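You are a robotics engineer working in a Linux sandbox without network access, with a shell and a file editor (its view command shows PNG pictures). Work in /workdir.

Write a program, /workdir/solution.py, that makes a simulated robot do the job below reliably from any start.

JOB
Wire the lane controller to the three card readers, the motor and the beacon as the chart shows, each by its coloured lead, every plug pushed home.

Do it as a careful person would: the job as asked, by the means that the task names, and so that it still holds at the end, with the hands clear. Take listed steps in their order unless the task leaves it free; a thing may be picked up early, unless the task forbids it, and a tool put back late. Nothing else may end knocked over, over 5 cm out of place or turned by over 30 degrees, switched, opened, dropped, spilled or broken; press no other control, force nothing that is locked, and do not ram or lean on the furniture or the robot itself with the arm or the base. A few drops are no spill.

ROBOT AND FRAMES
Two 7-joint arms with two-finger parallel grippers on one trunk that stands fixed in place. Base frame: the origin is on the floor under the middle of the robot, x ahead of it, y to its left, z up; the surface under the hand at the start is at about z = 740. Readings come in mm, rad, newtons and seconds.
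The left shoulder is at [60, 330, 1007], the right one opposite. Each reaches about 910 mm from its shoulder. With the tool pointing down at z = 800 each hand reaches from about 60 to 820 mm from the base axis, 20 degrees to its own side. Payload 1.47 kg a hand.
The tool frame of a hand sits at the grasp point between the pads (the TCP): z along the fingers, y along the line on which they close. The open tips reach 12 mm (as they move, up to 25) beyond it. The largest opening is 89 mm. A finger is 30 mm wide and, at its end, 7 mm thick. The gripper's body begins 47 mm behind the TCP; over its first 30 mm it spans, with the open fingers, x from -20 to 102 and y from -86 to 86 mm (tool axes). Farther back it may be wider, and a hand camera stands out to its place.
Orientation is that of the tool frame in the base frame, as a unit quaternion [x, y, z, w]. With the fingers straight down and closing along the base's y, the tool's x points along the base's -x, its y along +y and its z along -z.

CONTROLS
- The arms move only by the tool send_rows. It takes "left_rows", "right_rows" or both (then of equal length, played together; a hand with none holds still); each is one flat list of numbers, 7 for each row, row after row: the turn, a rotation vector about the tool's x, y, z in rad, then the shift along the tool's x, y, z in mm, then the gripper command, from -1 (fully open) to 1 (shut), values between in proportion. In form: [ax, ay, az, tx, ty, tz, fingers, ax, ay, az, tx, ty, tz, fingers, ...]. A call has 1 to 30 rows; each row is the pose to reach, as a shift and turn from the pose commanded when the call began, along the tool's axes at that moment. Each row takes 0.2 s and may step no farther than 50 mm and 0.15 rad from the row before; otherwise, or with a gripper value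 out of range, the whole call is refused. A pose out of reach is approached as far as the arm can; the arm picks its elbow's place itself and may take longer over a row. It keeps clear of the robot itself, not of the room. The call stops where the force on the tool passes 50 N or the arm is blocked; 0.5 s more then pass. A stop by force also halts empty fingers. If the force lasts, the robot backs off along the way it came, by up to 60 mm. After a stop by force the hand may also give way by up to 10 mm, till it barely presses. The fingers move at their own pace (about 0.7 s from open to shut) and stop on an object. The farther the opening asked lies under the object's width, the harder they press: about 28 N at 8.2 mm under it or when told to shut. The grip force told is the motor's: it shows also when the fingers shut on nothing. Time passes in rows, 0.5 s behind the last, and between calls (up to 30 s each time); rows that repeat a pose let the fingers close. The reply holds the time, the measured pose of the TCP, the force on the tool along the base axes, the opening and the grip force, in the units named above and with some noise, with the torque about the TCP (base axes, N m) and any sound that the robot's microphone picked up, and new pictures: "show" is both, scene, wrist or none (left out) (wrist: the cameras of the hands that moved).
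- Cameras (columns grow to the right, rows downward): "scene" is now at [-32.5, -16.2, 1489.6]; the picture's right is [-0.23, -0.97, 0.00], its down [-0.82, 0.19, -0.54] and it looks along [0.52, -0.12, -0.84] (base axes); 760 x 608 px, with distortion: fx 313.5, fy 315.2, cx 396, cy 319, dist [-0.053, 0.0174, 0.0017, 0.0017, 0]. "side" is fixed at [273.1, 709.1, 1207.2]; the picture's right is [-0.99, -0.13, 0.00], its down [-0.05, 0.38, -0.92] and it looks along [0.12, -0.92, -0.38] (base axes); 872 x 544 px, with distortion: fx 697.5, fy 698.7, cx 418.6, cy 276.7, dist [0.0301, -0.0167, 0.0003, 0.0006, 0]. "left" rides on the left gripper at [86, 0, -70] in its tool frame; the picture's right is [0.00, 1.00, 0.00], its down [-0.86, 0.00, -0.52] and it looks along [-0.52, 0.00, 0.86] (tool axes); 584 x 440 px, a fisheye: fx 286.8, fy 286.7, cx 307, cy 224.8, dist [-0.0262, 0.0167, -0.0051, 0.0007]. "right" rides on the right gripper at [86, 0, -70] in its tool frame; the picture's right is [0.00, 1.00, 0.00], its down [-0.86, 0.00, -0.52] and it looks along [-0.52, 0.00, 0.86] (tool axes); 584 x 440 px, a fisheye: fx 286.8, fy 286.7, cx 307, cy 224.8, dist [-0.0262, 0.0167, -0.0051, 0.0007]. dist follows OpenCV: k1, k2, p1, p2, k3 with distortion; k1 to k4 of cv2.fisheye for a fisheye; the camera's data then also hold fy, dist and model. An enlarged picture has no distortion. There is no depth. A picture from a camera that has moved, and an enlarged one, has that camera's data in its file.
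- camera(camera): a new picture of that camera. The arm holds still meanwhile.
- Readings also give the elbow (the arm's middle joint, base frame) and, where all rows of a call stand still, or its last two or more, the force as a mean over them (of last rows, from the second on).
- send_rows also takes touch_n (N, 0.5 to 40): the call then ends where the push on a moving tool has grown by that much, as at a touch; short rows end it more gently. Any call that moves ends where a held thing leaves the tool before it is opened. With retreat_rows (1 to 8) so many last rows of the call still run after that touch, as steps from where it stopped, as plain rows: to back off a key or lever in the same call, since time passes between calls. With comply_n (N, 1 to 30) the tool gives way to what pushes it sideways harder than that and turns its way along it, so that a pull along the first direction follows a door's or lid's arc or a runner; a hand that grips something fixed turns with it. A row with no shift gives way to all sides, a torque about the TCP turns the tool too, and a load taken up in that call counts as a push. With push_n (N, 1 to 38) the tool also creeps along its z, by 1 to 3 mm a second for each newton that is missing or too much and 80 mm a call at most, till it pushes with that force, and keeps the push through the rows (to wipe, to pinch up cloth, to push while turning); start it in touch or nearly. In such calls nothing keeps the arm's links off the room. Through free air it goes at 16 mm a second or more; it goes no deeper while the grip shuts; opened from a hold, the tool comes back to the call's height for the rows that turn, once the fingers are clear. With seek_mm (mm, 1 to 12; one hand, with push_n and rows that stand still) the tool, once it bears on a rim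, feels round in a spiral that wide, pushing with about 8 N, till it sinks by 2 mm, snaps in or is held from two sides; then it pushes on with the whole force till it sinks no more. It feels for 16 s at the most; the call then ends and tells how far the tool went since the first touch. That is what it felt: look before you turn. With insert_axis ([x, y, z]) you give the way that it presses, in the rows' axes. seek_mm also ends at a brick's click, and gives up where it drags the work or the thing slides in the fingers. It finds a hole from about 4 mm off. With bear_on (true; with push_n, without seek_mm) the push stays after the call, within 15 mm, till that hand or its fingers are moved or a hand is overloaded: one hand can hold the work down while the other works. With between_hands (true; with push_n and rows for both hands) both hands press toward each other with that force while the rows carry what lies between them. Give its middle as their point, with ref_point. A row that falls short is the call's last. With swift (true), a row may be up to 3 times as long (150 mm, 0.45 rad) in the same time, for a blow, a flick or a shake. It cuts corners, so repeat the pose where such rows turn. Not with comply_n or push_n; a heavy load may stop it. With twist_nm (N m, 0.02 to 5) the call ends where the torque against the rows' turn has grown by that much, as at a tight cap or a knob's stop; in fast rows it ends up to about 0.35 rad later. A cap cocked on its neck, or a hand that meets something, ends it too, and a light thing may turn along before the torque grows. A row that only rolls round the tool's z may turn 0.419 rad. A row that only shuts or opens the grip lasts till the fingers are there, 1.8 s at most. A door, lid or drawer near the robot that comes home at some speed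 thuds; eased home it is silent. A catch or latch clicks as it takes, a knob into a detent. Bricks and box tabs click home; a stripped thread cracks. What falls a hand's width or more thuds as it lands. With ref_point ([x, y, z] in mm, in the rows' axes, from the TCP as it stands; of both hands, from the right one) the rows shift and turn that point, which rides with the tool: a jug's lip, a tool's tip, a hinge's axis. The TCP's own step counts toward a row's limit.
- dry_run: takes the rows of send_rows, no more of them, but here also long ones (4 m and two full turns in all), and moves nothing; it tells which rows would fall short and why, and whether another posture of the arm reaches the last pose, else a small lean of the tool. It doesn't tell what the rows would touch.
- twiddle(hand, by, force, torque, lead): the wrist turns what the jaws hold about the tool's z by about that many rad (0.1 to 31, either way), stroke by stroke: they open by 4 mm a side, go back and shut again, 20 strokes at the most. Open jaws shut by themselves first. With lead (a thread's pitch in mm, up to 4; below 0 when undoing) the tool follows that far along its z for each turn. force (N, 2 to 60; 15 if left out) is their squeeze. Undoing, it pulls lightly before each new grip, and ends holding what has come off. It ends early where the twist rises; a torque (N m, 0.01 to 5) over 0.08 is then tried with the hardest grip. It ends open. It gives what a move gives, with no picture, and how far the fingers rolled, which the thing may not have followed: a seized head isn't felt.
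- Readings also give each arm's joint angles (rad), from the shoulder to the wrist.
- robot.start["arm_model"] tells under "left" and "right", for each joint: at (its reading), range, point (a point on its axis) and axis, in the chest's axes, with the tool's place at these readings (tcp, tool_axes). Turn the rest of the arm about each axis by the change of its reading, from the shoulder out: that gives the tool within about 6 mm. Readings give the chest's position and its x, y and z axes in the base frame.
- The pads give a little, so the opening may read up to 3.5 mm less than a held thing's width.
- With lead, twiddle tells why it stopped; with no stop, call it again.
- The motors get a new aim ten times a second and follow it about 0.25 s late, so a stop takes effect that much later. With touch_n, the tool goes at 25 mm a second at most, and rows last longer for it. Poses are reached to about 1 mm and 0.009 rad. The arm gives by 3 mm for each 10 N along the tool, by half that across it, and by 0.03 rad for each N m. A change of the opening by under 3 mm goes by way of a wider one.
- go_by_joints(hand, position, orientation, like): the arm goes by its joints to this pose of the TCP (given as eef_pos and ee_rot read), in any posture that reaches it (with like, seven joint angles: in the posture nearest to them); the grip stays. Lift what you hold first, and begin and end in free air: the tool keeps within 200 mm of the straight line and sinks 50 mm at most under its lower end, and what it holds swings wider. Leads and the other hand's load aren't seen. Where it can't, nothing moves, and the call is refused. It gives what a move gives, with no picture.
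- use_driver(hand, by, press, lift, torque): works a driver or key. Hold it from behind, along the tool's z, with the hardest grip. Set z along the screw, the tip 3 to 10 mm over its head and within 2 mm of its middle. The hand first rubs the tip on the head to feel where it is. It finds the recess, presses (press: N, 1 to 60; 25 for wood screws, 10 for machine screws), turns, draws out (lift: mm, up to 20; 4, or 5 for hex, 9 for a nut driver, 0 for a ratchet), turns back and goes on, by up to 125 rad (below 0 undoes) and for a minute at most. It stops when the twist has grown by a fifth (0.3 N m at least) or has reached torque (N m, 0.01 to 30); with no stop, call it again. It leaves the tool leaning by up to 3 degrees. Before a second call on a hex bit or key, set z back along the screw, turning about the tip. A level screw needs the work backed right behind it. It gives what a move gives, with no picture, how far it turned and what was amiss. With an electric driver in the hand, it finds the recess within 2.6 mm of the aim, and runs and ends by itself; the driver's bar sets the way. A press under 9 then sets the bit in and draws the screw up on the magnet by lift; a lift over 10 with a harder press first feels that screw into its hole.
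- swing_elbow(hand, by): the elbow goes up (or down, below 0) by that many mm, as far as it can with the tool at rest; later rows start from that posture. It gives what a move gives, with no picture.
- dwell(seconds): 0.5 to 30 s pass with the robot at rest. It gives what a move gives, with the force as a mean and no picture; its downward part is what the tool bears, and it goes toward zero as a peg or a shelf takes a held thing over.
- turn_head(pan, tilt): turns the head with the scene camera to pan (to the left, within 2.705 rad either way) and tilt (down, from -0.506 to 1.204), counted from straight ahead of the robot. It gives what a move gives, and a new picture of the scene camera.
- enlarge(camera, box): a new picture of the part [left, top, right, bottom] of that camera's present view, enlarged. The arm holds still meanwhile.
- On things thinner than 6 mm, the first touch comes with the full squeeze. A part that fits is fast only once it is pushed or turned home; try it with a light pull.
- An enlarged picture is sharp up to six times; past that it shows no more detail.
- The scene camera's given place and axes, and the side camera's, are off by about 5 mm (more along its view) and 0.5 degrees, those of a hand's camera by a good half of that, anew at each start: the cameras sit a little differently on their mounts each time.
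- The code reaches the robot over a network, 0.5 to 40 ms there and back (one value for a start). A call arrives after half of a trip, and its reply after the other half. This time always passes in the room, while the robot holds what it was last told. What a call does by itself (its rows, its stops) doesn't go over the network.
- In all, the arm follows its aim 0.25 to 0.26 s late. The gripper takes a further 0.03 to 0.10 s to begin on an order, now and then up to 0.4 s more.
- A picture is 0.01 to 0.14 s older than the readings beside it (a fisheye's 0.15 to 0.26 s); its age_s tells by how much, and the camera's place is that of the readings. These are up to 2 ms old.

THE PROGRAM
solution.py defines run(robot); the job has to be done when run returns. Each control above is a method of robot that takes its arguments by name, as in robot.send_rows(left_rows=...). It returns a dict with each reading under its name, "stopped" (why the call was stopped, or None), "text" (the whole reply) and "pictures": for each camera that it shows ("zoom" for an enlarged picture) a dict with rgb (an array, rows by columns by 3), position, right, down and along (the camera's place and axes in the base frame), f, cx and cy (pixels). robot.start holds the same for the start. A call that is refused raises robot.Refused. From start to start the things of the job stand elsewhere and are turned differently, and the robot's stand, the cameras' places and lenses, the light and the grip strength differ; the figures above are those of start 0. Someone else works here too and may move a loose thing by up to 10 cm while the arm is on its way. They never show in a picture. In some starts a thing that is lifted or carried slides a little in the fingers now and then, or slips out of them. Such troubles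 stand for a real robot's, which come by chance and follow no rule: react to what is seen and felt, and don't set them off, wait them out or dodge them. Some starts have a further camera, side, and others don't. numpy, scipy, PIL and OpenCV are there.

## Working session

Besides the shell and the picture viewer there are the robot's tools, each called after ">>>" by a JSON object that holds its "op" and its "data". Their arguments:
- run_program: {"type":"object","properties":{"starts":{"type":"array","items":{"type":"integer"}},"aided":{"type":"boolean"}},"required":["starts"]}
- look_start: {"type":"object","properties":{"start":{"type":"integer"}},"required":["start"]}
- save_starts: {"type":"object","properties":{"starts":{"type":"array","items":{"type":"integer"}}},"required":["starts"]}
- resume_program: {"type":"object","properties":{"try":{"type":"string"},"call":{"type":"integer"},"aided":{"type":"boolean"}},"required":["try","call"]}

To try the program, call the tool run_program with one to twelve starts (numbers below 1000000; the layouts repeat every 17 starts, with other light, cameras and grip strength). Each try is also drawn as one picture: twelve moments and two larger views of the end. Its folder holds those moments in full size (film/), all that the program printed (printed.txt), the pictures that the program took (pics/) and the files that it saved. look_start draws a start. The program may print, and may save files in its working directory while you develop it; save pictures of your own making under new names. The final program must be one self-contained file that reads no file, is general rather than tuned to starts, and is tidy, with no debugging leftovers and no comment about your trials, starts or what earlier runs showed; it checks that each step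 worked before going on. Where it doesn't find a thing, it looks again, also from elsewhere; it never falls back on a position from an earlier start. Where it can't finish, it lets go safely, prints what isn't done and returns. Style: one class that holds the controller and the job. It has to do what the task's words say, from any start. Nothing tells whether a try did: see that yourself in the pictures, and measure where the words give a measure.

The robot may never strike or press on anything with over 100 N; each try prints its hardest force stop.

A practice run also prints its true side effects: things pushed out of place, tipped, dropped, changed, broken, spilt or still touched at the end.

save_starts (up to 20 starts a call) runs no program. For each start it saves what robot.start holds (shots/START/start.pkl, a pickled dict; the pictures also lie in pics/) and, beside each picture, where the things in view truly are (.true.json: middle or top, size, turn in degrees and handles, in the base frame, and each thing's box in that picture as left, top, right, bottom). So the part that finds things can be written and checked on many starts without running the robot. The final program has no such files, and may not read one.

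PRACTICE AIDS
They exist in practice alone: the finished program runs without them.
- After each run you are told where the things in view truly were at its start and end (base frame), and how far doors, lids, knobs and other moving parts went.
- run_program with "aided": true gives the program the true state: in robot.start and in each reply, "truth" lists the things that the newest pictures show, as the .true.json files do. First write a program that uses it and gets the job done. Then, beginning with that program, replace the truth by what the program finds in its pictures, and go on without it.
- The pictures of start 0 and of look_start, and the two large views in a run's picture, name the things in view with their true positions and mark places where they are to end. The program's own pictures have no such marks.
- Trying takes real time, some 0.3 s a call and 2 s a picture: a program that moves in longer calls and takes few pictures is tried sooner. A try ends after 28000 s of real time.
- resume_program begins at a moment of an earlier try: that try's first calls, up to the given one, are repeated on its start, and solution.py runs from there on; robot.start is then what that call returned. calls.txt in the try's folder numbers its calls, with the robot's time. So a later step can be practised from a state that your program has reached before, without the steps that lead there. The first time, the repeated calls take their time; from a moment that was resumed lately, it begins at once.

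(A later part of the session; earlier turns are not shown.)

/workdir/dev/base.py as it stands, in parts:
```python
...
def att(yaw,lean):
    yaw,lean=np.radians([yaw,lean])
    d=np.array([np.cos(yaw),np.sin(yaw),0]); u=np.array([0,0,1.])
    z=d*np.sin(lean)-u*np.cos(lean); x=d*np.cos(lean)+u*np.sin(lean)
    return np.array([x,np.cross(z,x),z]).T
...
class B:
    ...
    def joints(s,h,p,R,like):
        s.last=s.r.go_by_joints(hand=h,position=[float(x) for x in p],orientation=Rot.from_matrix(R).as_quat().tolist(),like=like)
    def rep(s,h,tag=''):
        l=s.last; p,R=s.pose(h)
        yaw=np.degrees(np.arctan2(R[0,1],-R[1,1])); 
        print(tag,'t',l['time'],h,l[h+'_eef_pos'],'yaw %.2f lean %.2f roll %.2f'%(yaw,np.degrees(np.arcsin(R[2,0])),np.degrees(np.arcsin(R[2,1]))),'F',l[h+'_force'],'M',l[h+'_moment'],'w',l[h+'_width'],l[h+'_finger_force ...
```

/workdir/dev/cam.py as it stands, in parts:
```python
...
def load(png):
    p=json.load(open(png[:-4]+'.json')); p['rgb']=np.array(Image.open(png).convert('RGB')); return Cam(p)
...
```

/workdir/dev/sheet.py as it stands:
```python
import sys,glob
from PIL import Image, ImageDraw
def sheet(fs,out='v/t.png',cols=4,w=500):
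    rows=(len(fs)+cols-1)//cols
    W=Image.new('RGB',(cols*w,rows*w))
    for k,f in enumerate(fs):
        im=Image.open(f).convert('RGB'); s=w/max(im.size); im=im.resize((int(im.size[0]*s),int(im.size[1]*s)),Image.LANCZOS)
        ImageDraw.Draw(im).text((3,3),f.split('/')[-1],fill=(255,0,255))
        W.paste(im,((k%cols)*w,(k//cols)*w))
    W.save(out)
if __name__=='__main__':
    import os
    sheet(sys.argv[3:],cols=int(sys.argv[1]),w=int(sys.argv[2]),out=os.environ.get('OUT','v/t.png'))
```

View /workdir/v/t.png

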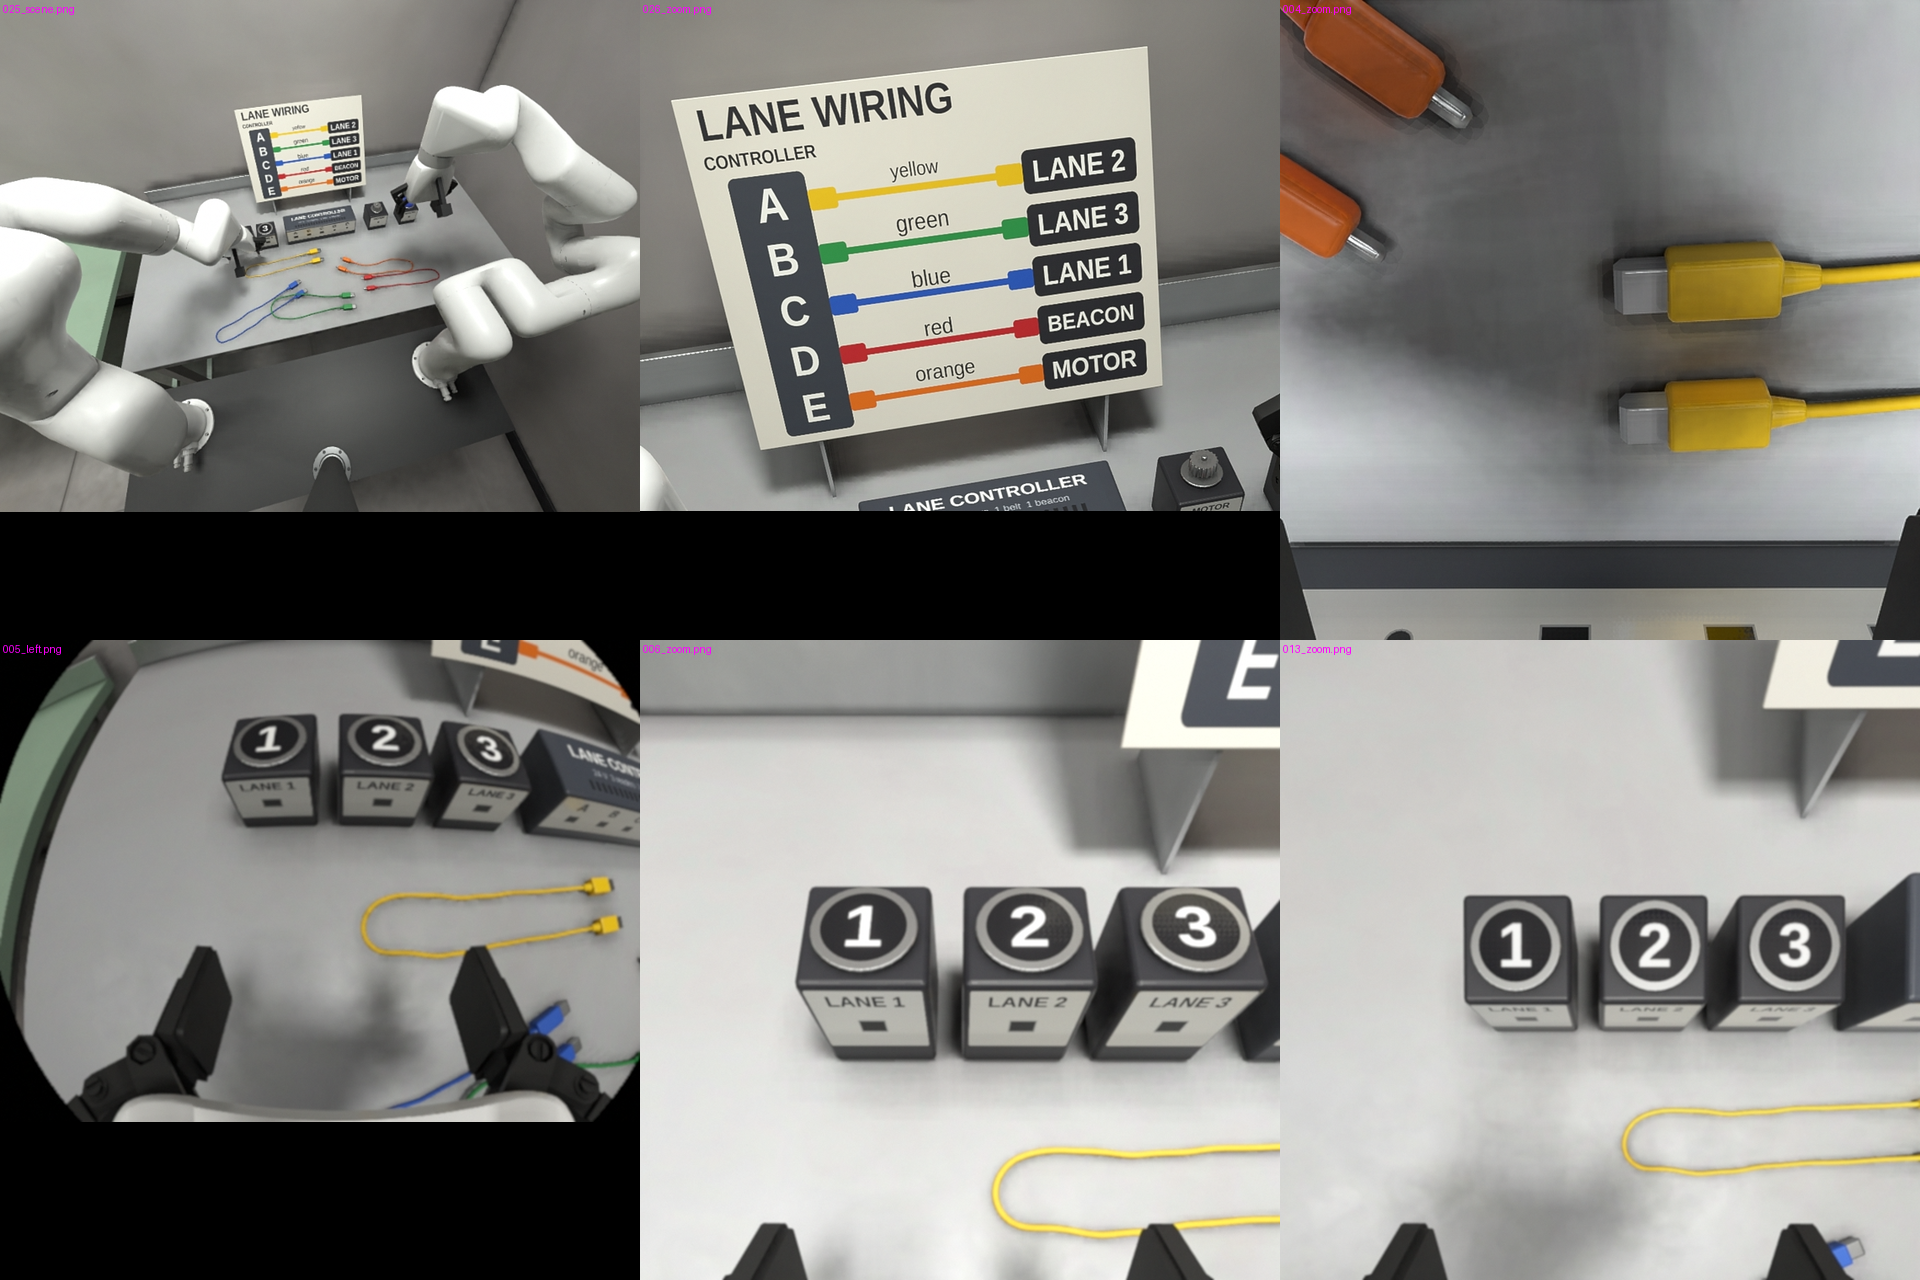

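```bash
cd /workdir; python3 - <<'E'
import json,pickle,numpy as np
for s in range(0,37):
    t=json.load(open(f'shots/{s}/pics/000_scene.true.json'))['things']
    st=pickle.load(open(f'shots/{s}/start.pkl','rb'))
    zs=[x['centre'][2] for x in t if 'plug' in x['name']]
    c=st['pictures']['scene']
    print(s,np.median(zs),st['chest position'],np.round(st['chest axes'][0],3),st['head pan, tilt'],np.round(c['position']),round(c['f']),st['left_eef_pos'],st['right_eef_pos'],list(st['pictures']))
E
python3 - <<'E'
import pickle
st=pickle.load(open('/workdir/shots/0/start.pkl','rb'))
print(st.keys()); print(st['arm_model']); print({k:v for k,v in st['pictures']['scene'].items() if k!='rgb'})
E
cat runs/005_start0/printed.txt | tail -40
```

```text
0 747.0 [-0.1, 0.3, 1007.1] [1. 0. 0.] [-0.229, 1.004] [ -32.  -16. 1490.] 314 [387.5, 56.2, 1099.3] [401.9, -229.0, 1072.8] ['scene', 'right', 'left', 'side']
1 747.0 [-0.1, 0.0, 1007.0] [1. 0. 0.] [-0.112, 0.86] [ -23.   -9. 1500.] 328 [419.0, 196.7, 1022.2] [421.0, -192.7, 1045.5] ['scene', 'right', 'left', 'side']
2 747.0 [-0.1, 0.2, 1007.0] [1. 0. 0.] [0.089, 0.935] [ -27.    7. 1494.] 320 [448.5, 360.2, 1049.8] [390.5, -28.8, 1052.8] ['scene', 'right', 'left', 'side']
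3 747.0 [-0.1, -0.1, 1007.0] [1. 0. 0.] [-0.031, 0.853] [ -22.   -2. 1501.] 348 [370.2, 127.1, 1110.2] [395.9, -239.4, 1076.8] ['scene', 'right', 'left', 'side']
4 747.0 [-0.0, -0.1, 1007.0] [1. 0. 0.] [-0.063, 0.998] [ -30.   -4. 1490.] 326 [401.1, 230.8, 1045.5] [419.8, -195.1, 1078.3] ['scene', 'right', 'left', 'side']
5 747.0 [0.0, -0.1, 1007.1] [1. 0. 0.] [-0.145, 0.976] [ -30.  -10. 1492.] 424 [421.9, 190.0, 1052.0] [356.3, -162.1, 1095.9] ['scene', 'right', 'left', 'side']
6 747.0 [-0.1, -0.1, 1006.8] [1. 0. 0.] [0.024, 0.906] [ -25.    2. 1497.] 382 [389.8, 249.2, 1101.4] [365.1, -141.1, 1084.2] ['scene', 'right', 'left', 'side']
7 747.0 [-0.1, 0.1, 1007.0] [1. 0. 0.] [0.105, 0.955] [ -28.    8. 1493.] 343 [412.3, 210.2, 1028.2] [434.8, -158.8, 1029.6] ['scene', 'right', 'left', 'side']
8 747.0 [-0.1, 0.2, 1006.9] [1. 0. 0.] [-0.099, 0.997] [ -30.   -7. 1490.] 366 [404.1, 225.5, 1054.8] [360.4, -153.2, 1085.3] ['scene', 'right', 'left', 'side']
9 747.0 [0.0, -0.1, 1007.2] [1. 0. 0.] [-0.091, 0.958] [ -28.   -7. 1493.] 324 [431.9, 166.4, 1064.9] [491.6, -285.5, 1029.1] ['scene', 'right', 'left', 'side']
10 747.0 [-0.1, 0.0, 1007.1] [1. 0. 0.] [0.188, 0.941] [ -28.   14. 1494.] 318 [416.4, 332.0, 1072.4] [493.5, -85.7, 1018.4] ['scene', 'right', 'left', 'side']
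11 747.0 [0.1, -0.1, 1007.1] [1. 0. 0.] [-0.012, 0.939] [-2.700e+01 -1.000e+00  1.494e+03] 327 [415.7, 203.5, 1036.5] [423.2, -187.3, 1030.9] ['scene', 'right', 'left', 'side']
12 747.0 [0.1, -0.1, 1007.1] [1. 0. 0.] [0.065, 0.869] [ -23.    5. 1500.] 380 [350.1, 175.2, 1104.7] [380.3, -93.9, 1092.2] ['scene', 'right', 'left', 'side']
13 747.0 [0.2, 0.2, 1007.0] [1. 0. 0.] [-0.11, 0.942] [ -27.   -8. 1494.] 351 [441.2, 139.0, 1011.8] [411.0, -320.9, 1052.8] ['scene', 'right', 'left', 'side']
14 747.0 [-0.1, 0.1, 1007.0] [1. 0. 0.] [-0.269, 0.904] [ -27.  -21. 1497.] 346 [455.5, 81.9, 1034.2] [416.0, -202.7, 1033.0] ['scene', 'right', 'left', 'side']
15 747.0 [0.0, 0.0, 1006.9] [1. 0. 0.] [-0.127, 0.888] [ -24.  -10. 1498.] 364 [440.7, 141.8, 1036.6] [406.0, -222.1, 1049.2] ['scene', 'right', 'left', 'side']
16 747.0 [0.1, 0.1, 1007.0] [1. 0. 0.] [-0.024, 0.857] [ -22.   -2. 1501.] 316 [363.9, 144.8, 1114.9] [371.3, -125.1, 1115.6] ['scene', 'right', 'left', 'side']
17 747.0 [-0.0, 0.1, 1007.0] [1. 0. 0.] [-0.208, 1.012] [ -33.  -15. 1489.] 372 [505.8, 80.5, 1008.0] [399.7, -233.4, 1057.4] ['scene', 'right', 'left', 'side']
18 747.0 [0.1, 0.1, 1007.2] [1. 0. 0.] [-0.099, 0.796] [ -19.   -8. 1506.] 351 [436.1, 154.5, 1014.9] [402.3, -228.8, 1033.9] ['scene', 'right', 'left', 'side']
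19 747.0 [-0.2, 0.1, 1007.1] [1. 0. 0.] [0.262, 0.962] [ -30.   19. 1493.] 352 [488.1, 375.9, 1018.6] [490.9, -45.9, 1106.2] ['scene', 'right', 'left', 'side']
20 747.0 [0.2, 0.1, 1006.9] [1. 0. 0.] [-0.077, 0.817] [ -20.   -6. 1504.] 396 [442.5, 135.2, 1058.4] [409.1, -216.8, 1086.3] ['scene', 'right', 'left', 'side']
21 747.0 [-0.1, 0.0, 1007.2] [1. 0. 0.] [-0.079, 1.002] [ -31.   -6. 1490.] 408 [462.9, 253.6, 1025.6] [372.8, -119.3, 1100.5] ['scene', 'right', 'left', 'side']
22 747.0 [0.0, -0.1, 1007.0] [1. 0. 0.] [-0.021, 0.881] [ -23.   -2. 1499.] 397 [432.3, 165.2, 1021.6] [412.2, -211.0, 1066.7] ['scene', 'right', 'left', 'side']
23 747.0 [-0.1, -0.1, 1007.2] [1. 0. 0.] [-0.014, 0.909] [-2.500e+01 -1.000e+00  1.496e+03] 322 [418.3, 198.3, 1077.5] [384.6, -73.1, 1076.4] ['scene', 'right', 'left', 'side']
24 747.0 [0.1, -0.1, 1006.8] [1. 0. 0.] [0.131, 0.958] [ -28.   10. 1493.] 378 [445.8, 298.5, 1014.6] [384.2, -76.1, 1103.8] ['scene', 'right', 'left', 'side']
25 747.0 [0.1, 0.0, 1007.0] [1. 0. 0.] [-0.077, 0.984] [ -30.   -6. 1491.] 415 [431.0, 168.8, 1058.3] [442.5, -136.0, 1008.0] ['scene', 'right', 'left', 'side']
26 747.0 [-0.1, 0.1, 1007.2] [1. 0. 0.] [-0.14, 0.963] [ -29.  -10. 1492.] 374 [361.2, 151.3, 1095.2] [409.6, -215.7, 1049.9] ['scene', 'right', 'left', 'side']
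27 747.0 [-0.1, 0.2, 1007.0] [1. 0. 0.] [0.168, 0.927] [ -27.   13. 1495.] 413 [363.9, 286.0, 1117.4] [389.5, -41.7, 1050.3] ['scene', 'right', 'left', 'side']
28 747.0 [-0.1, -0.0, 1006.9] [1. 0. 0.] [-0.038, 0.935] [ -26.   -3. 1494.] 384 [436.0, 155.7, 1059.6] [419.6, -195.9, 1083.7] ['scene', 'right', 'left', 'side']
29 747.0 [-0.1, -0.1, 1007.1] [1. 0. 0.] [0.145, 0.888] [ -24.   11. 1498.] 363 [392.5, 245.0, 1061.1] [369.6, -129.3, 1081.9] ['scene', 'right', 'left', 'side']
30 747.0 [0.1, -0.3, 1007.0] [1. 0. 0.] [-0.199, 0.963] [ -30.  -15. 1492.] 416 [381.2, 89.5, 1070.0] [363.2, -286.3, 1108.1] ['scene', 'right', 'left', 'side']
31 747.0 [0.1, -0.0, 1006.9] [1. 0. 0.] [-0.176, 0.864] [ -23.  -14. 1500.] 361 [385.9, 66.9, 1092.9] [539.9, -342.3, 1026.8] ['scene', 'right', 'left', 'side']
32 747.0 [-0.1, 0.1, 1007.0] [1. 0. 0.] [-0.234, 0.934] [ -28.  -18. 1495.] 338 [359.7, 155.1, 1090.6] [481.9, -298.4, 1034.2] ['scene', 'right', 'left', 'side']
33 747.0 [0.1, -0.2, 1007.0] [1. 0. 0.] [0.012, 0.857] [-2.200e+01  1.000e+00  1.501e+03] 324 [417.8, 199.3, 1028.1] [418.5, -197.6, 1065.1] ['scene', 'right', 'left', 'side']
34 747.0 [-0.1, 0.2, 1007.0] [1. 0. 0.] [-0.127, 0.983] [ -30.   -9. 1491.] 429 [445.8, 124.3, 1058.1] [414.2, -336.6, 1039.2] ['scene', 'right', 'left', 'side']
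35 747.0 [-0.0, -0.1, 1006.9] [1. 0. 0.] [-0.049, 0.85] [ -22.   -4. 1501.] 342 [418.8, 197.2, 1064.2] [406.8, -220.6, 1074.0] ['scene', 'right', 'left', 'side']
36 747.0 [0.0, 0.2, 1006.9] [1. 0. 0.] [0.155, 0.934] [ -27.   12. 1495.] 384 [360.5, 290.1, 1114.8] [382.0, -85.6, 1057.3] ['scene', 'right', 'left', 'side']
dict_keys(['stopped', 'text', 'time', 'left_eef_pos', 'left_ee_rot', 'left_force', 'left_moment', 'left_width', 'left_finger_force', 'left_joint angles', 'left_elbow', 'right_eef_pos', 'right_ee_rot', 'right_force', 'right_moment', 'right_width', 'right_finger_force', 'right_joint angles', 'right_elbow', 'chest position', 'chest axes', 'head pan, tilt', 'pictures', 'arm_model'])
{'left': {'at': [0.57177, -0.17052, 0.1117, 1.84377, 0.01902, 1.4673, -2.46126], 'range': [[-3.05433, 3.05433], [-2.02458, 2.05949], [-3.05433, 3.05433], [-0.05236, 3.15905], [-3.05433, 3.05433], [-1.65806, 3.10669], [-3.05433, 3.05433]], 'point': [[60.0, 330.0, 0.0], [60.0, 330.0, 0.0], [18.2, 356.9, 288.8], [58.3, 324.2, 297.6], [328.5, 103.8, 339.3], [328.5, 103.8, 339.3], [387.6, 56.0, 242.3]], 'axis': [[0.0, 0.0, -1.0], [0.5411, 0.841, 0.0], [0.1427, -0.0918, -0.9855], [0.6302, 0.7762, 0.0189], [-0.7735, 0.6254, 0.1032], [0.6287, 0.7776, 0.0], [0.0, 0.0, 1.0]], 'slides': [False, False, False, False, False, False, False], 'tcp': [387.6, 56.0, 92.5], 'tool_axes': [[-1.0, -0.0004, 0.0], [-0.0004, 1.0, 0.0], [0.0, 0.0, -1.0]]}, 'right': {'at': [1.35001, -0.65066, -0.76411, 2.11813, -0.43284, 1.52996, -2.42479], 'range': [[-3.05433, 3.05433], [-2.02458, 2.05949], [-3.05433, 3.05433], [-0.05236, 3.15905], [-3.05433, 3.05433], [-1.65806, 3.10669], [-3.05433, 3.05433]], 'point': [[60.0, -330.0, 0.0], [60.0, -330.0, 0.0], [21.1, -503.2, 233.1], [63.2, -481.7, 256.1], [344.6, -279.3, 312.5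], [344.6, -279.3, 312.5], [401.9, -229.4, 215.5]], 'axis': [[0.0, 0.0, 1.0], [-0.9757, 0.2191, 0.0], [-0.1327, -0.591, 0.7957], [-0.5839, 0.6953, 0.419], [0.753, 0.6568, -0.0407], [-0.6574, 0.7536, -0.0001], [0.0003, 0.0001, -1.0]], 'slides': [False, False, False, False, False, False, False], 'tcp': [401.9, -229.4, 65.7], 'tool_axes': [[-1.0, -0.0006, -0.0003], [-0.0006, 1.0, 0.0001], [0.0003, 0.0001, -1.0]]}}
{'position': array([ -32.5,  -16.2, 1489.6]), 'right': array([-0.2269, -0.9739,  0.    ]), 'down': array([-0.8213,  0.1913, -0.5375]), 'along': array([ 0.5235, -0.122 , -0.8433]), 'f': 313.5, 'cx': 396.0, 'cy': 319.0, 'fy': 315.2, 'dist': array([-0.053 ,  0.0174,  0.0017,  0.0017,  0.    ]), 'model': 'radial', 'age_s': 0.053}
3 t 35.2 left [543.3, -28.5, 803.6] yaw 0.37 lean 11.59 roll -1.34 F [-15.4, 5.8, 5.4] M [0.08, 0.04, 0.09] w 16.0 28.0 [0.962, 0.578, -0.319, 1.824, 0.04, 0.623, 0.677] None

4 t 36.5 left [543.4, -28.5, 803.6] yaw 0.25 lean 11.36 roll -1.36 F [-19.1, 5.0, 6.6] M [0.12, 0.11, 0.09] w 16.0 27.3 [0.958, 0.579, -0.318, 1.819, 0.04, 0.63, 0.674] None

5 t 37.9 left [544.3, -28.8, 802.7] yaw 0.40 lean 11.14 roll -1.69 F [-20.7, 7.6, 8.2] M [0.12, 0.19, 0.14] w 16.0 28.0 [0.955, 0.586, -0.316, 1.808, 0.044, 0.641, 0.674] None

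[{'name': 'yellow lead', 'centre': [443.0, 33.0, 751.0], 'corners': [[368.0, 98.0, 742.0], [504.0, -57.0, 747.0], [529.0, -28.0, 781.0], [393.0, 117.0, 742.0]], 'top_z': 782.0}, {'name': 'yellow plug', 'centre': [553.0, -28.0, 780.0], 'size': [16.0, 14.0, 51.0], 'yaw': -90.0, 'tilt': 89, 'foot_top_z': [773.0, 788.0]}, {'name': 'yellow plug', 'centre': [512.0, -79.0, 747.0], 'size': [16.0, 14.0, 51.0], 'yaw': -161.0, 'tilt': 90, 'foot_top_z': [740.0, 754.0]}, {'name': 'green lead', 'centre': [318.0, -9.0, 747.0], 'corners': [[284.0, -118.0, 747.0], [324.0, -124.0, 747.0], [353.0, 77.0, 750.0], [304.0, 83.0, 744.0]], 'top_z': 756.0}, {'name': 'green plug', 'centre': [281.0, -141.0, 747.0], 'size': [16.0, 14.0, 51.0], 'yaw': 172.0, 'tilt': 90, 'foot_top_z': [740.0, 754.0]}, {'name': 'green plug', 'centre': [320.0, -147.0, 747.0], 'size': [16.0, 14.0, 51.0], 'yaw': 172.0, 'tilt': 90, 'foot_top_z': [740.0, 754.0]}, {'name': 'blue lead', 'centre': [317.0, 145.0, 743.0], 'corners': [[259.0, 245.0, 742.0], [350.0, 16.0, 747.0], [387.0, 32.0, 747.0], [290.0, 258.0, 742.0]], 'top_z': 747.0}, {'name': 'blue plug', 'centre': [359.0, -6.0, 747.0], 'size': [16.0, 14.0, 51.0], 'yaw': -157.0, 'tilt': 90, 'foot_top_z': [740.0, 754.0]}, {'name': 'blue plug', 'centre': [396.0, 10.0, 747.0], 'size': [16.0, 14.0, 51.0], 'yaw': -157.0, 'tilt': 90, 'foot_top_z': [740.0, 754.0]}, {'name': 'red lead', 'centre': [338.0, -366.0, 743.0], 'corners': [[316.0, -463.0, 742.0], [344.0, -464.0, 742.0], [366.0, -254.0, 747.0], [326.0, -251.0, 747.0]], 'top_z': 747.0}, {'name': 'red plug', 'centre': [328.0, -229.0, 747.0], 'size': [14.0, 14.0, 48.0], 'yaw': -4.0, 'tilt': 90, 'foot_top_z': [740.0, 754.0]}, {'name': 'red plug', 'centre': [368.0, -232.0, 747.0], 'size': [14.0, 14.0, 48.0], 'yaw': -4.0, 'tilt':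 90, 'foot_top_z': [740.0, 754.0]}, {'name': 'orange lead', 'centre': [397.0, -296.0, 743.0], 'corners': [[368.0, -389.0, 742.0], [396.0, -397.0, 742.0], [439.0, -199.0, 747.0], [407.0, -176.0, 747.0]], 'top_z': 747.0}, {'name': 'orange plug', 'centre': [420.0, -158.0, 747.0], 'size': [14.0, 14.0, 48.0], 'yaw': -37.0, 'tilt': 90, 'foot_top_z': [740.0, 754.0]}, {'name': 'orange plug', 'centre': [452.0, -182.0, 747.0], 'size': [14.0, 14.0, 48.0], 'yaw': -37.0, 'tilt': 90, 'foot_top_z': [740.0, 754.0]}]
0 t 39.3 left [544.3, -28.7, 802.6] yaw 0.27 lean 11.25 roll -1.59 F [-18.6, 5.3, 5.1] M [0.12, 0.17, 0.12] w 16.0 28.2 [0.956, 0.585, -0.316, 1.812, 0.042, 0.635, 0.674] None

1 t 40.6 left [544.2, -28.6, 802.5] yaw 0.26 lean 11.36 roll -1.47 F [-16.2, 4.7, 5.0] M [0.14, 0.17, 0.1] w 16.0 27.4 [0.956, 0.585, -0.316, 1.815, 0.042, 0.63, 0.674] None

2 t 42.0 left [544.2, -28.6, 802.5] yaw 0.37 lean 11.48 roll -1.35 F [-11.7, 4.4, 3.4] M [0.1, 0.12, 0.05] w 16.0 28.7 [0.958, 0.583, -0.318, 1.819, 0.04, 0.627, 0.675] None

3 t 43.3 left [544.2, -28.6, 802.4] yaw 0.37 lean 11.59 roll -1.34 F [-10.6, 3.9, 2.9] M [0.02, 0.09, 0.06] w 16.0 27.9 [0.96, 0.581, -0.318, 1.822, 0.04, 0.623, 0.677] None

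4 t 44.6 left [544.1, -28.6, 802.4] yaw 0.36 lean 11.71 roll -1.23 F [-7.8, 2.0, 1.1] M [0.04, 0.06, 0.04] w 16.0 27.8 [0.96, 0.579, -0.318, 1.824, 0.04, 0.62, 0.677] None

5 t 46.0 left [544.0, -28.5, 802.3] yaw 0.23 lean 11.93 roll -1.13 F [-3.6, 0.4, -1.1] M [0.04, 0.06, 0.01] w 16.0 27.7 [0.96, 0.578, -0.318, 1.829, 0.038, 0.613, 0.677] None

6 t 47.3 left [544.0, -28.4, 802.3] yaw 0.34 lean 12.06 roll -1.00 F [-0.1, -0.2, -2.6] M [0.0, 0.05, -0.02] w 16.0 28.2 [0.962, 0.576, -0.319, 1.834, 0.038, 0.606, 0.679] None

7 t 48.6 left [543.9, -28.4, 802.2] yaw 0.34 lean 12.06 roll -1.00 F [2.3, -1.3, -4.0] M [-0.04, 0.06, -0.05] w 16.0 28.0 [0.963, 0.574, -0.319, 1.838, 0.037, 0.602, 0.679] None

8 t 50.0 left [543.8, -28.3, 802.2] yaw 0.33 lean 12.29 roll -0.89 F [5.9, -2.2, -6.0] M [0.0, 0.0, -0.08] w 16.0 28.2 [0.965, 0.572, -0.321, 1.841, 0.037, 0.597, 0.682] None

9 t 51.3 left [543.1, -28.3, 802.0] yaw 0.33 lean 12.40 roll -0.89 F [7.4, -2.3, -5.7] M [-0.01, 0.02, -0.11] w 16.0 27.9 [0.967, 0.571, -0.321, 1.845, 0.035, 0.593, 0.682] None

10 t 52.6 left [542.3, -27.8, 801.9] yaw 0.44 lean 12.40 roll -0.87 F [7.1, -1.7, -6.5] M [-0.06, 0.0, -0.08] w 16.0 28.4 [0.969, 0.569, -0.323, 1.85, 0.033, 0.592, 0.686] None

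11 t 54.0 left [540.8, -27.9, 801.9] yaw 0.44 lean 12.29 roll -0.87 F [8.6, -2.5, -8.1] M [-0.08, 0.07, -0.13] w 16.0 27.9 [0.97, 0.565, -0.323, 1.854, 0.033, 0.593, 0.686] None

12 t 55.3 left [535.6, -28.1, 802.4] yaw 0.34 lean 12.06 roll -1.00 F [3.3, -0.7, -4.6] M [-0.01, 0.11, -0.06] w 16.0 27.8 [0.976, 0.557, -0.323, 1.866, 0.031, 0.595, 0.691] None

13 t 56.7 left [533.2, -28.5, 802.3] yaw 0.46 lean 12.06 roll -1.10 F [-0.2, 0.0, -3.4] M [0.01, 0.1, 0.01] w 16.0 28.2 [0.981, 0.553, -0.323, 1.871, 0.03, 0.595, 0.698] None

      heard: pop
14 t 58.0 left [531.3, -28.1, 803.4] yaw 0.46 lean 12.18 roll -1.10 F [-0.2, 0.3, 0.0] M [-0.02, -0.02, -0.01] w 16.0 27.7 [0.986, 0.546, -0.326, 1.881, 0.024, 0.59, 0.703] None

15 t 59.3 left [530.0, -28.5, 804.1] yaw 0.46 lean 12.18 roll -1.10 F [-0.7, -0.2, 0.5] M [-0.01, -0.02, 0.0] w 16.0 27.7 [0.99, 0.543, -0.328, 1.883, 0.023, 0.592, 0.705] None
```

```bash
cd /workdir; cat > dev/lib0.py <<'E'
def cproj(p,P):
    R=np.array([p['right'],p['down'],p['along']],float).T
    q=(np.asarray(P,float)-p['position'])@R
    a,b=q[...,0]/q[...,2],q[...,1]/q[...,2]
    k1,k2,p1,p2,k3=p['dist']; r2=a*a+b*b; g=1+k1*r2+k2*r2**2
    return np.stack([a*g*p['f']+p['cx'],b*g*p['fy']+p['cy']],-1)
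def run(robot):
    b=B(robot)
    b.joints('left',[300,500,1020],att(0,0),[-0.6,-0.3,0,1.9,0,1.0,0]); b.rep('left')
    b.joints('right',[300,-500,1020],att(0,0),[-0.6,-0.3,0,1.9,0,1.0,0]); b.rep('right')
    sc=robot.turn_head(pan=-0.1,tilt=0.88)['pictures']['scene']
    def zoom(xs,ys,zs):
        uv=cproj(sc,[[x,y,z] for x in xs for y in ys for z in zs])
        lo=np.maximum(uv.min(0),0); hi=np.minimum(uv.max(0),[760,608])
        r=robot.enlarge(camera='scene',box=[int(v) for v in (*lo,*hi)])
        print(lo,hi,r['pictures']['zoom']['f'])
    for y in (350,-70,-490): zoom([500,800],[y-240,y+240],[780])
    for y in (250,-300): zoom([220,760],[y-300,y+300],[745])
    zoom([750,950],[-300,250],[830,1100])
E
cat dev/base.py dev/lib0.py > solution.py
```

```text
(no output)
```

>>> {"op": "run_program", "data": {"starts": [1,2]}}

```text
start 1: the program ran to its end; ended at 8 s after 9 calls; force stops 0; side effects: none; picture: runs/008_start1/film.png
truly, at the start (base frame, mm): yellow lead middle [666.0, 214.0, 743.0]; yellow plug middle [644.0, 76.0, 747.0], turned 176.0 degrees; yellow plug middle [674.0, 79.0, 747.0], turned 180.0 degrees; green lead middle [492.0, 24.0, 743.0]; green plug middle [456.0, -95.0, 747.0], turned 147.0 degrees; green plug middle [490.0, -116.0, 747.0], turned 147.0 degrees; blue lead middle [590.0, 236.0, 743.0]; blue plug middle [520.0, 96.0, 747.0], turned 161.0 degrees; blue plug middle [558.0, 83.0, 747.0], turned 161.0 degrees; red lead middle [583.0, -204.0, 743.0]; red plug middle [594.0, -67.0, 747.0], turned -13.0 degrees; red plug middle [631.0, -77.0, 747.0], turned -15.0 degrees; orange lead middle [613.0, -321.0, 743.0]; orange plug middle [651.0, -189.0, 747.0], turned -17.0 degrees; orange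 plug middle [675.0, -202.0, 747.0], turned -28.0 degrees
truly, at the end (base frame, mm): yellow lead middle [666.0, 214.0, 743.0]; yellow plug middle [644.0, 76.0, 747.0], turned 176.0 degrees; yellow plug middle [674.0, 79.0, 747.0], turned 180.0 degrees; green lead middle [492.0, 24.0, 743.0]; green plug middle [456.0, -95.0, 747.0], turned 147.0 degrees; green plug middle [490.0, -116.0, 747.0], turned 147.0 degrees; blue lead middle [590.0, 236.0, 743.0]; blue plug middle [520.0, 96.0, 747.0], turned 161.0 degrees; blue plug middle [558.0, 83.0, 747.0], turned 161.0 degrees; red lead middle [583.0, -204.0, 743.0]; red plug middle [594.0, -67.0, 747.0], turned -13.0 degrees; red plug middle [631.0, -77.0, 747.0], turned -15.0 degrees; orange lead middle [613.0, -321.0, 743.0]; orange plug middle [651.0, -189.0, 747.0], turned -17.0 degrees; orange plug middle [675.0, -202.0, 747.0], turned -28.0 degrees
 t 4.1 left [299.7, 499.6, 1020.0] yaw 0.00 lean 0.34 roll -0.23 F [-0.3, 0.6, -0.2] M [0.01, -0.01, 0.0] w 88.7 0.0 [-0.154, -0.698, -0.351, 2.45, -0.229, 1.356, -0.379] None
 t 7.1 right [299.1, -499.9, 1019.5] yaw 0.11 lean 0.00 roll -0.11 F [0.1, -0.5, -0.2] M [0.01, 0.01, 0.02] w 88.8 0.0 [-0.15, -0.693, -0.356, 2.447, -0.229, 1.361, -0.38] None
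[151.69 268.62] [334.86 358.18] 1309.9
[310.23 260.18] [485.72 345.67] 1417.7
[443.59 252.99] [625.47 333.1 ] 1335.3
[133.29 281.47] [403.76 472.63] 891.0
[369.77 270.64] [629.56 450.35] 939.0
[258.01 141.98] [480.7 270.5] 1098.5

start 2: the program ran to its end; ended at 10 s after 9 calls; force stops 0; side effects: none; picture: runs/008_start2/film.png
truly, at the start (base frame, mm): yellow lead middle [542.0, 330.0, 743.0]; yellow plug middle [560.0, 192.0, 747.0], turned -165.0 degrees; yellow plug middle [598.0, 203.0, 747.0], turned -165.0 degrees; green lead middle [374.0, 264.0, 744.0]; green plug middle [322.0, 140.0, 747.0], turned 176.0 degrees; green plug middle [363.0, 120.0, 747.0], turned 167.0 degrees; blue lead middle [398.0, 288.0, 745.0]; blue plug middle [420.0, 132.0, 747.0], turned -166.0 degrees; blue plug middle [458.0, 144.0, 747.0], turned -165.0 degrees; red lead middle [441.0, -117.0, 743.0]; red plug middle [387.0, 10.0, 747.0], turned 15.0 degrees; red plug middle [426.0, 20.0, 747.0], turned 15.0 degrees; orange lead middle [523.0, -95.0, 743.0]; orange plug middle [522.0, 42.0, 747.0], turned -8.0 degrees; orange plug middle [562.0, 37.0, 747.0], turned -8.0 degrees
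truly, at the end (base frame, mm): yellow lead middle [542.0, 330.0, 743.0]; yellow plug middle [560.0, 192.0, 747.0], turned -165.0 degrees; yellow plug middle [598.0, 203.0, 747.0], turned -165.0 degrees; green lead middle [374.0, 264.0, 744.0]; green plug middle [322.0, 140.0, 747.0], turned 176.0 degrees; green plug middle [363.0, 120.0, 747.0], turned 167.0 degrees; blue lead middle [398.0, 288.0, 745.0]; blue plug middle [420.0, 132.0, 747.0], turned -166.0 degrees; blue plug middle [458.0, 144.0, 747.0], turned -165.0 degrees; red lead middle [441.0, -117.0, 743.0]; red plug middle [387.0, 10.0, 747.0], turned 15.0 degrees; red plug middle [426.0, 20.0, 747.0], turned 15.0 degrees; orange lead middle [523.0, -95.0, 743.0]; orange plug middle [522.0, 42.0, 747.0], turned -8.0 degrees; orange plug middle [562.0, 37.0, 747.0], turned -8.0 degrees
 t 5.2 left [299.9, 500.2, 1019.7] yaw -0.11 lean 0.11 roll -0.11 F [-1.2, 0.2, -1.3] M [0.03, 0.02, -0.01] w 88.6 0.0 [-0.166, -0.689, -0.344, 2.449, -0.222, 1.358, -0.389] None
 t 8.1 right [300.3, -499.8, 1019.7] yaw 0.00 lean 0.34 roll -0.23 F [-0.3, 0.8, 0.1] M [-0.01, -0.01, 0.0] w 89.2 0.1 [-0.152, -0.693, -0.354, 2.449, -0.223, 1.358, -0.382] None
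[158.96 270.27] [337.13 357.07] 1303.3
[313.06 262.25] [483.83 345.21] 1419.7
[442.9  255.44] [619.96 333.26] 1336.1
[140.81 282.85] [403.87 468.4 ] 889.9
[371.06 272.57] [623.87 447.29] 942.7
[262.62 147.26] [479.16 272.02] 1093.9
```

```bash
cd /workdir; ls runs/008_start2/pics; python3 dev/sheet.py 3 660 runs/008_start2/pics/003_scene.png runs/008_start2/pics/00[4-8]_zoom.png
```

```text
000_left.json
000_left.png
000_right.json
000_right.png
000_scene.json
000_scene.png
000_side.json
000_side.png
004_scene.json
004_scene.png
005_zoom.json
005_zoom.png
006_zoom.json
006_zoom.png
007_zoom.json
007_zoom.png
008_zoom.json
008_zoom.png
009_zoom.json
009_zoom.png
010_zoom.json
010_zoom.pngTraceback (most recent call last):
  File "/workdir/dev/sheet.py", line 13, in <module>
    sheet(sys.argv[3:],cols=int(sys.argv[1]),w=int(sys.argv[2]),out=os.environ.get('OUT','v/t.png'))
    ~~~~~^^^^^^^^^^^^^^^^^^^^^^^^^^^^^^^^^^^^^^^^^^^^^^^^^^^^^^^^^^^^^^^^^^^^^^^^^^^^^^^^^^^^^^^^^^^
  File "/workdir/dev/sheet.py", line 7, in sheet
    im=Image.open(f).convert('RGB'); s=w/max(im.size); im=im.resize((int(im.size[0]*s),int(im.size[1]*s)),Image.LANCZOS)
       ~~~~~~~~~~^^^
    fp = builtins.open(filename, "rb")
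FileNotFoundError: [Errno 2] No such file or directory: 'runs/008_start2/pics/003_scene.png'
```

View /workdir/v/t.png

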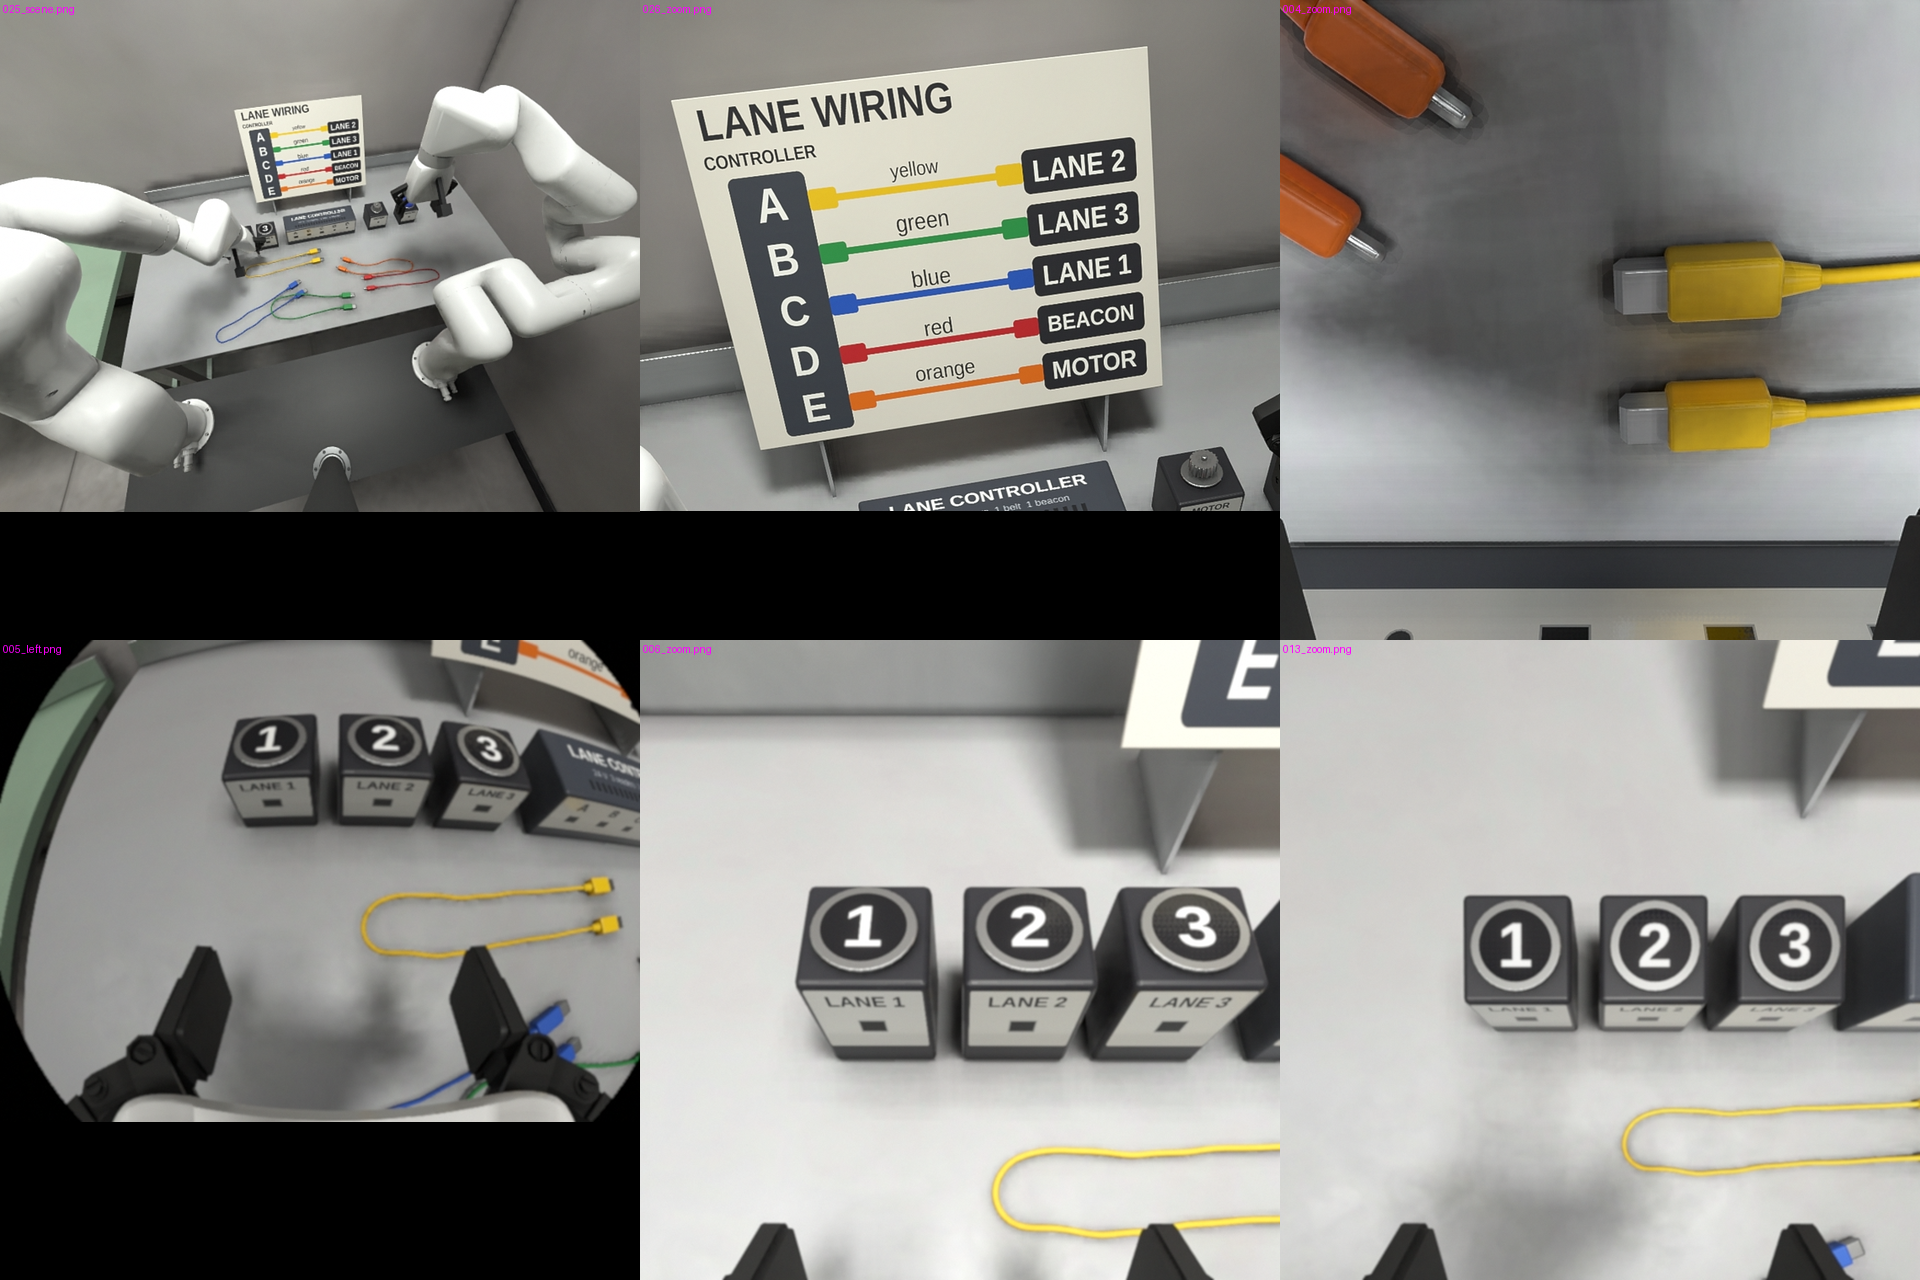

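```bash
cd /workdir; python3 dev/sheet.py 3 600 runs/008_start2/pics/004_scene.png runs/008_start2/pics/00[5-9]_zoom.png
```

```text
(no output)
```

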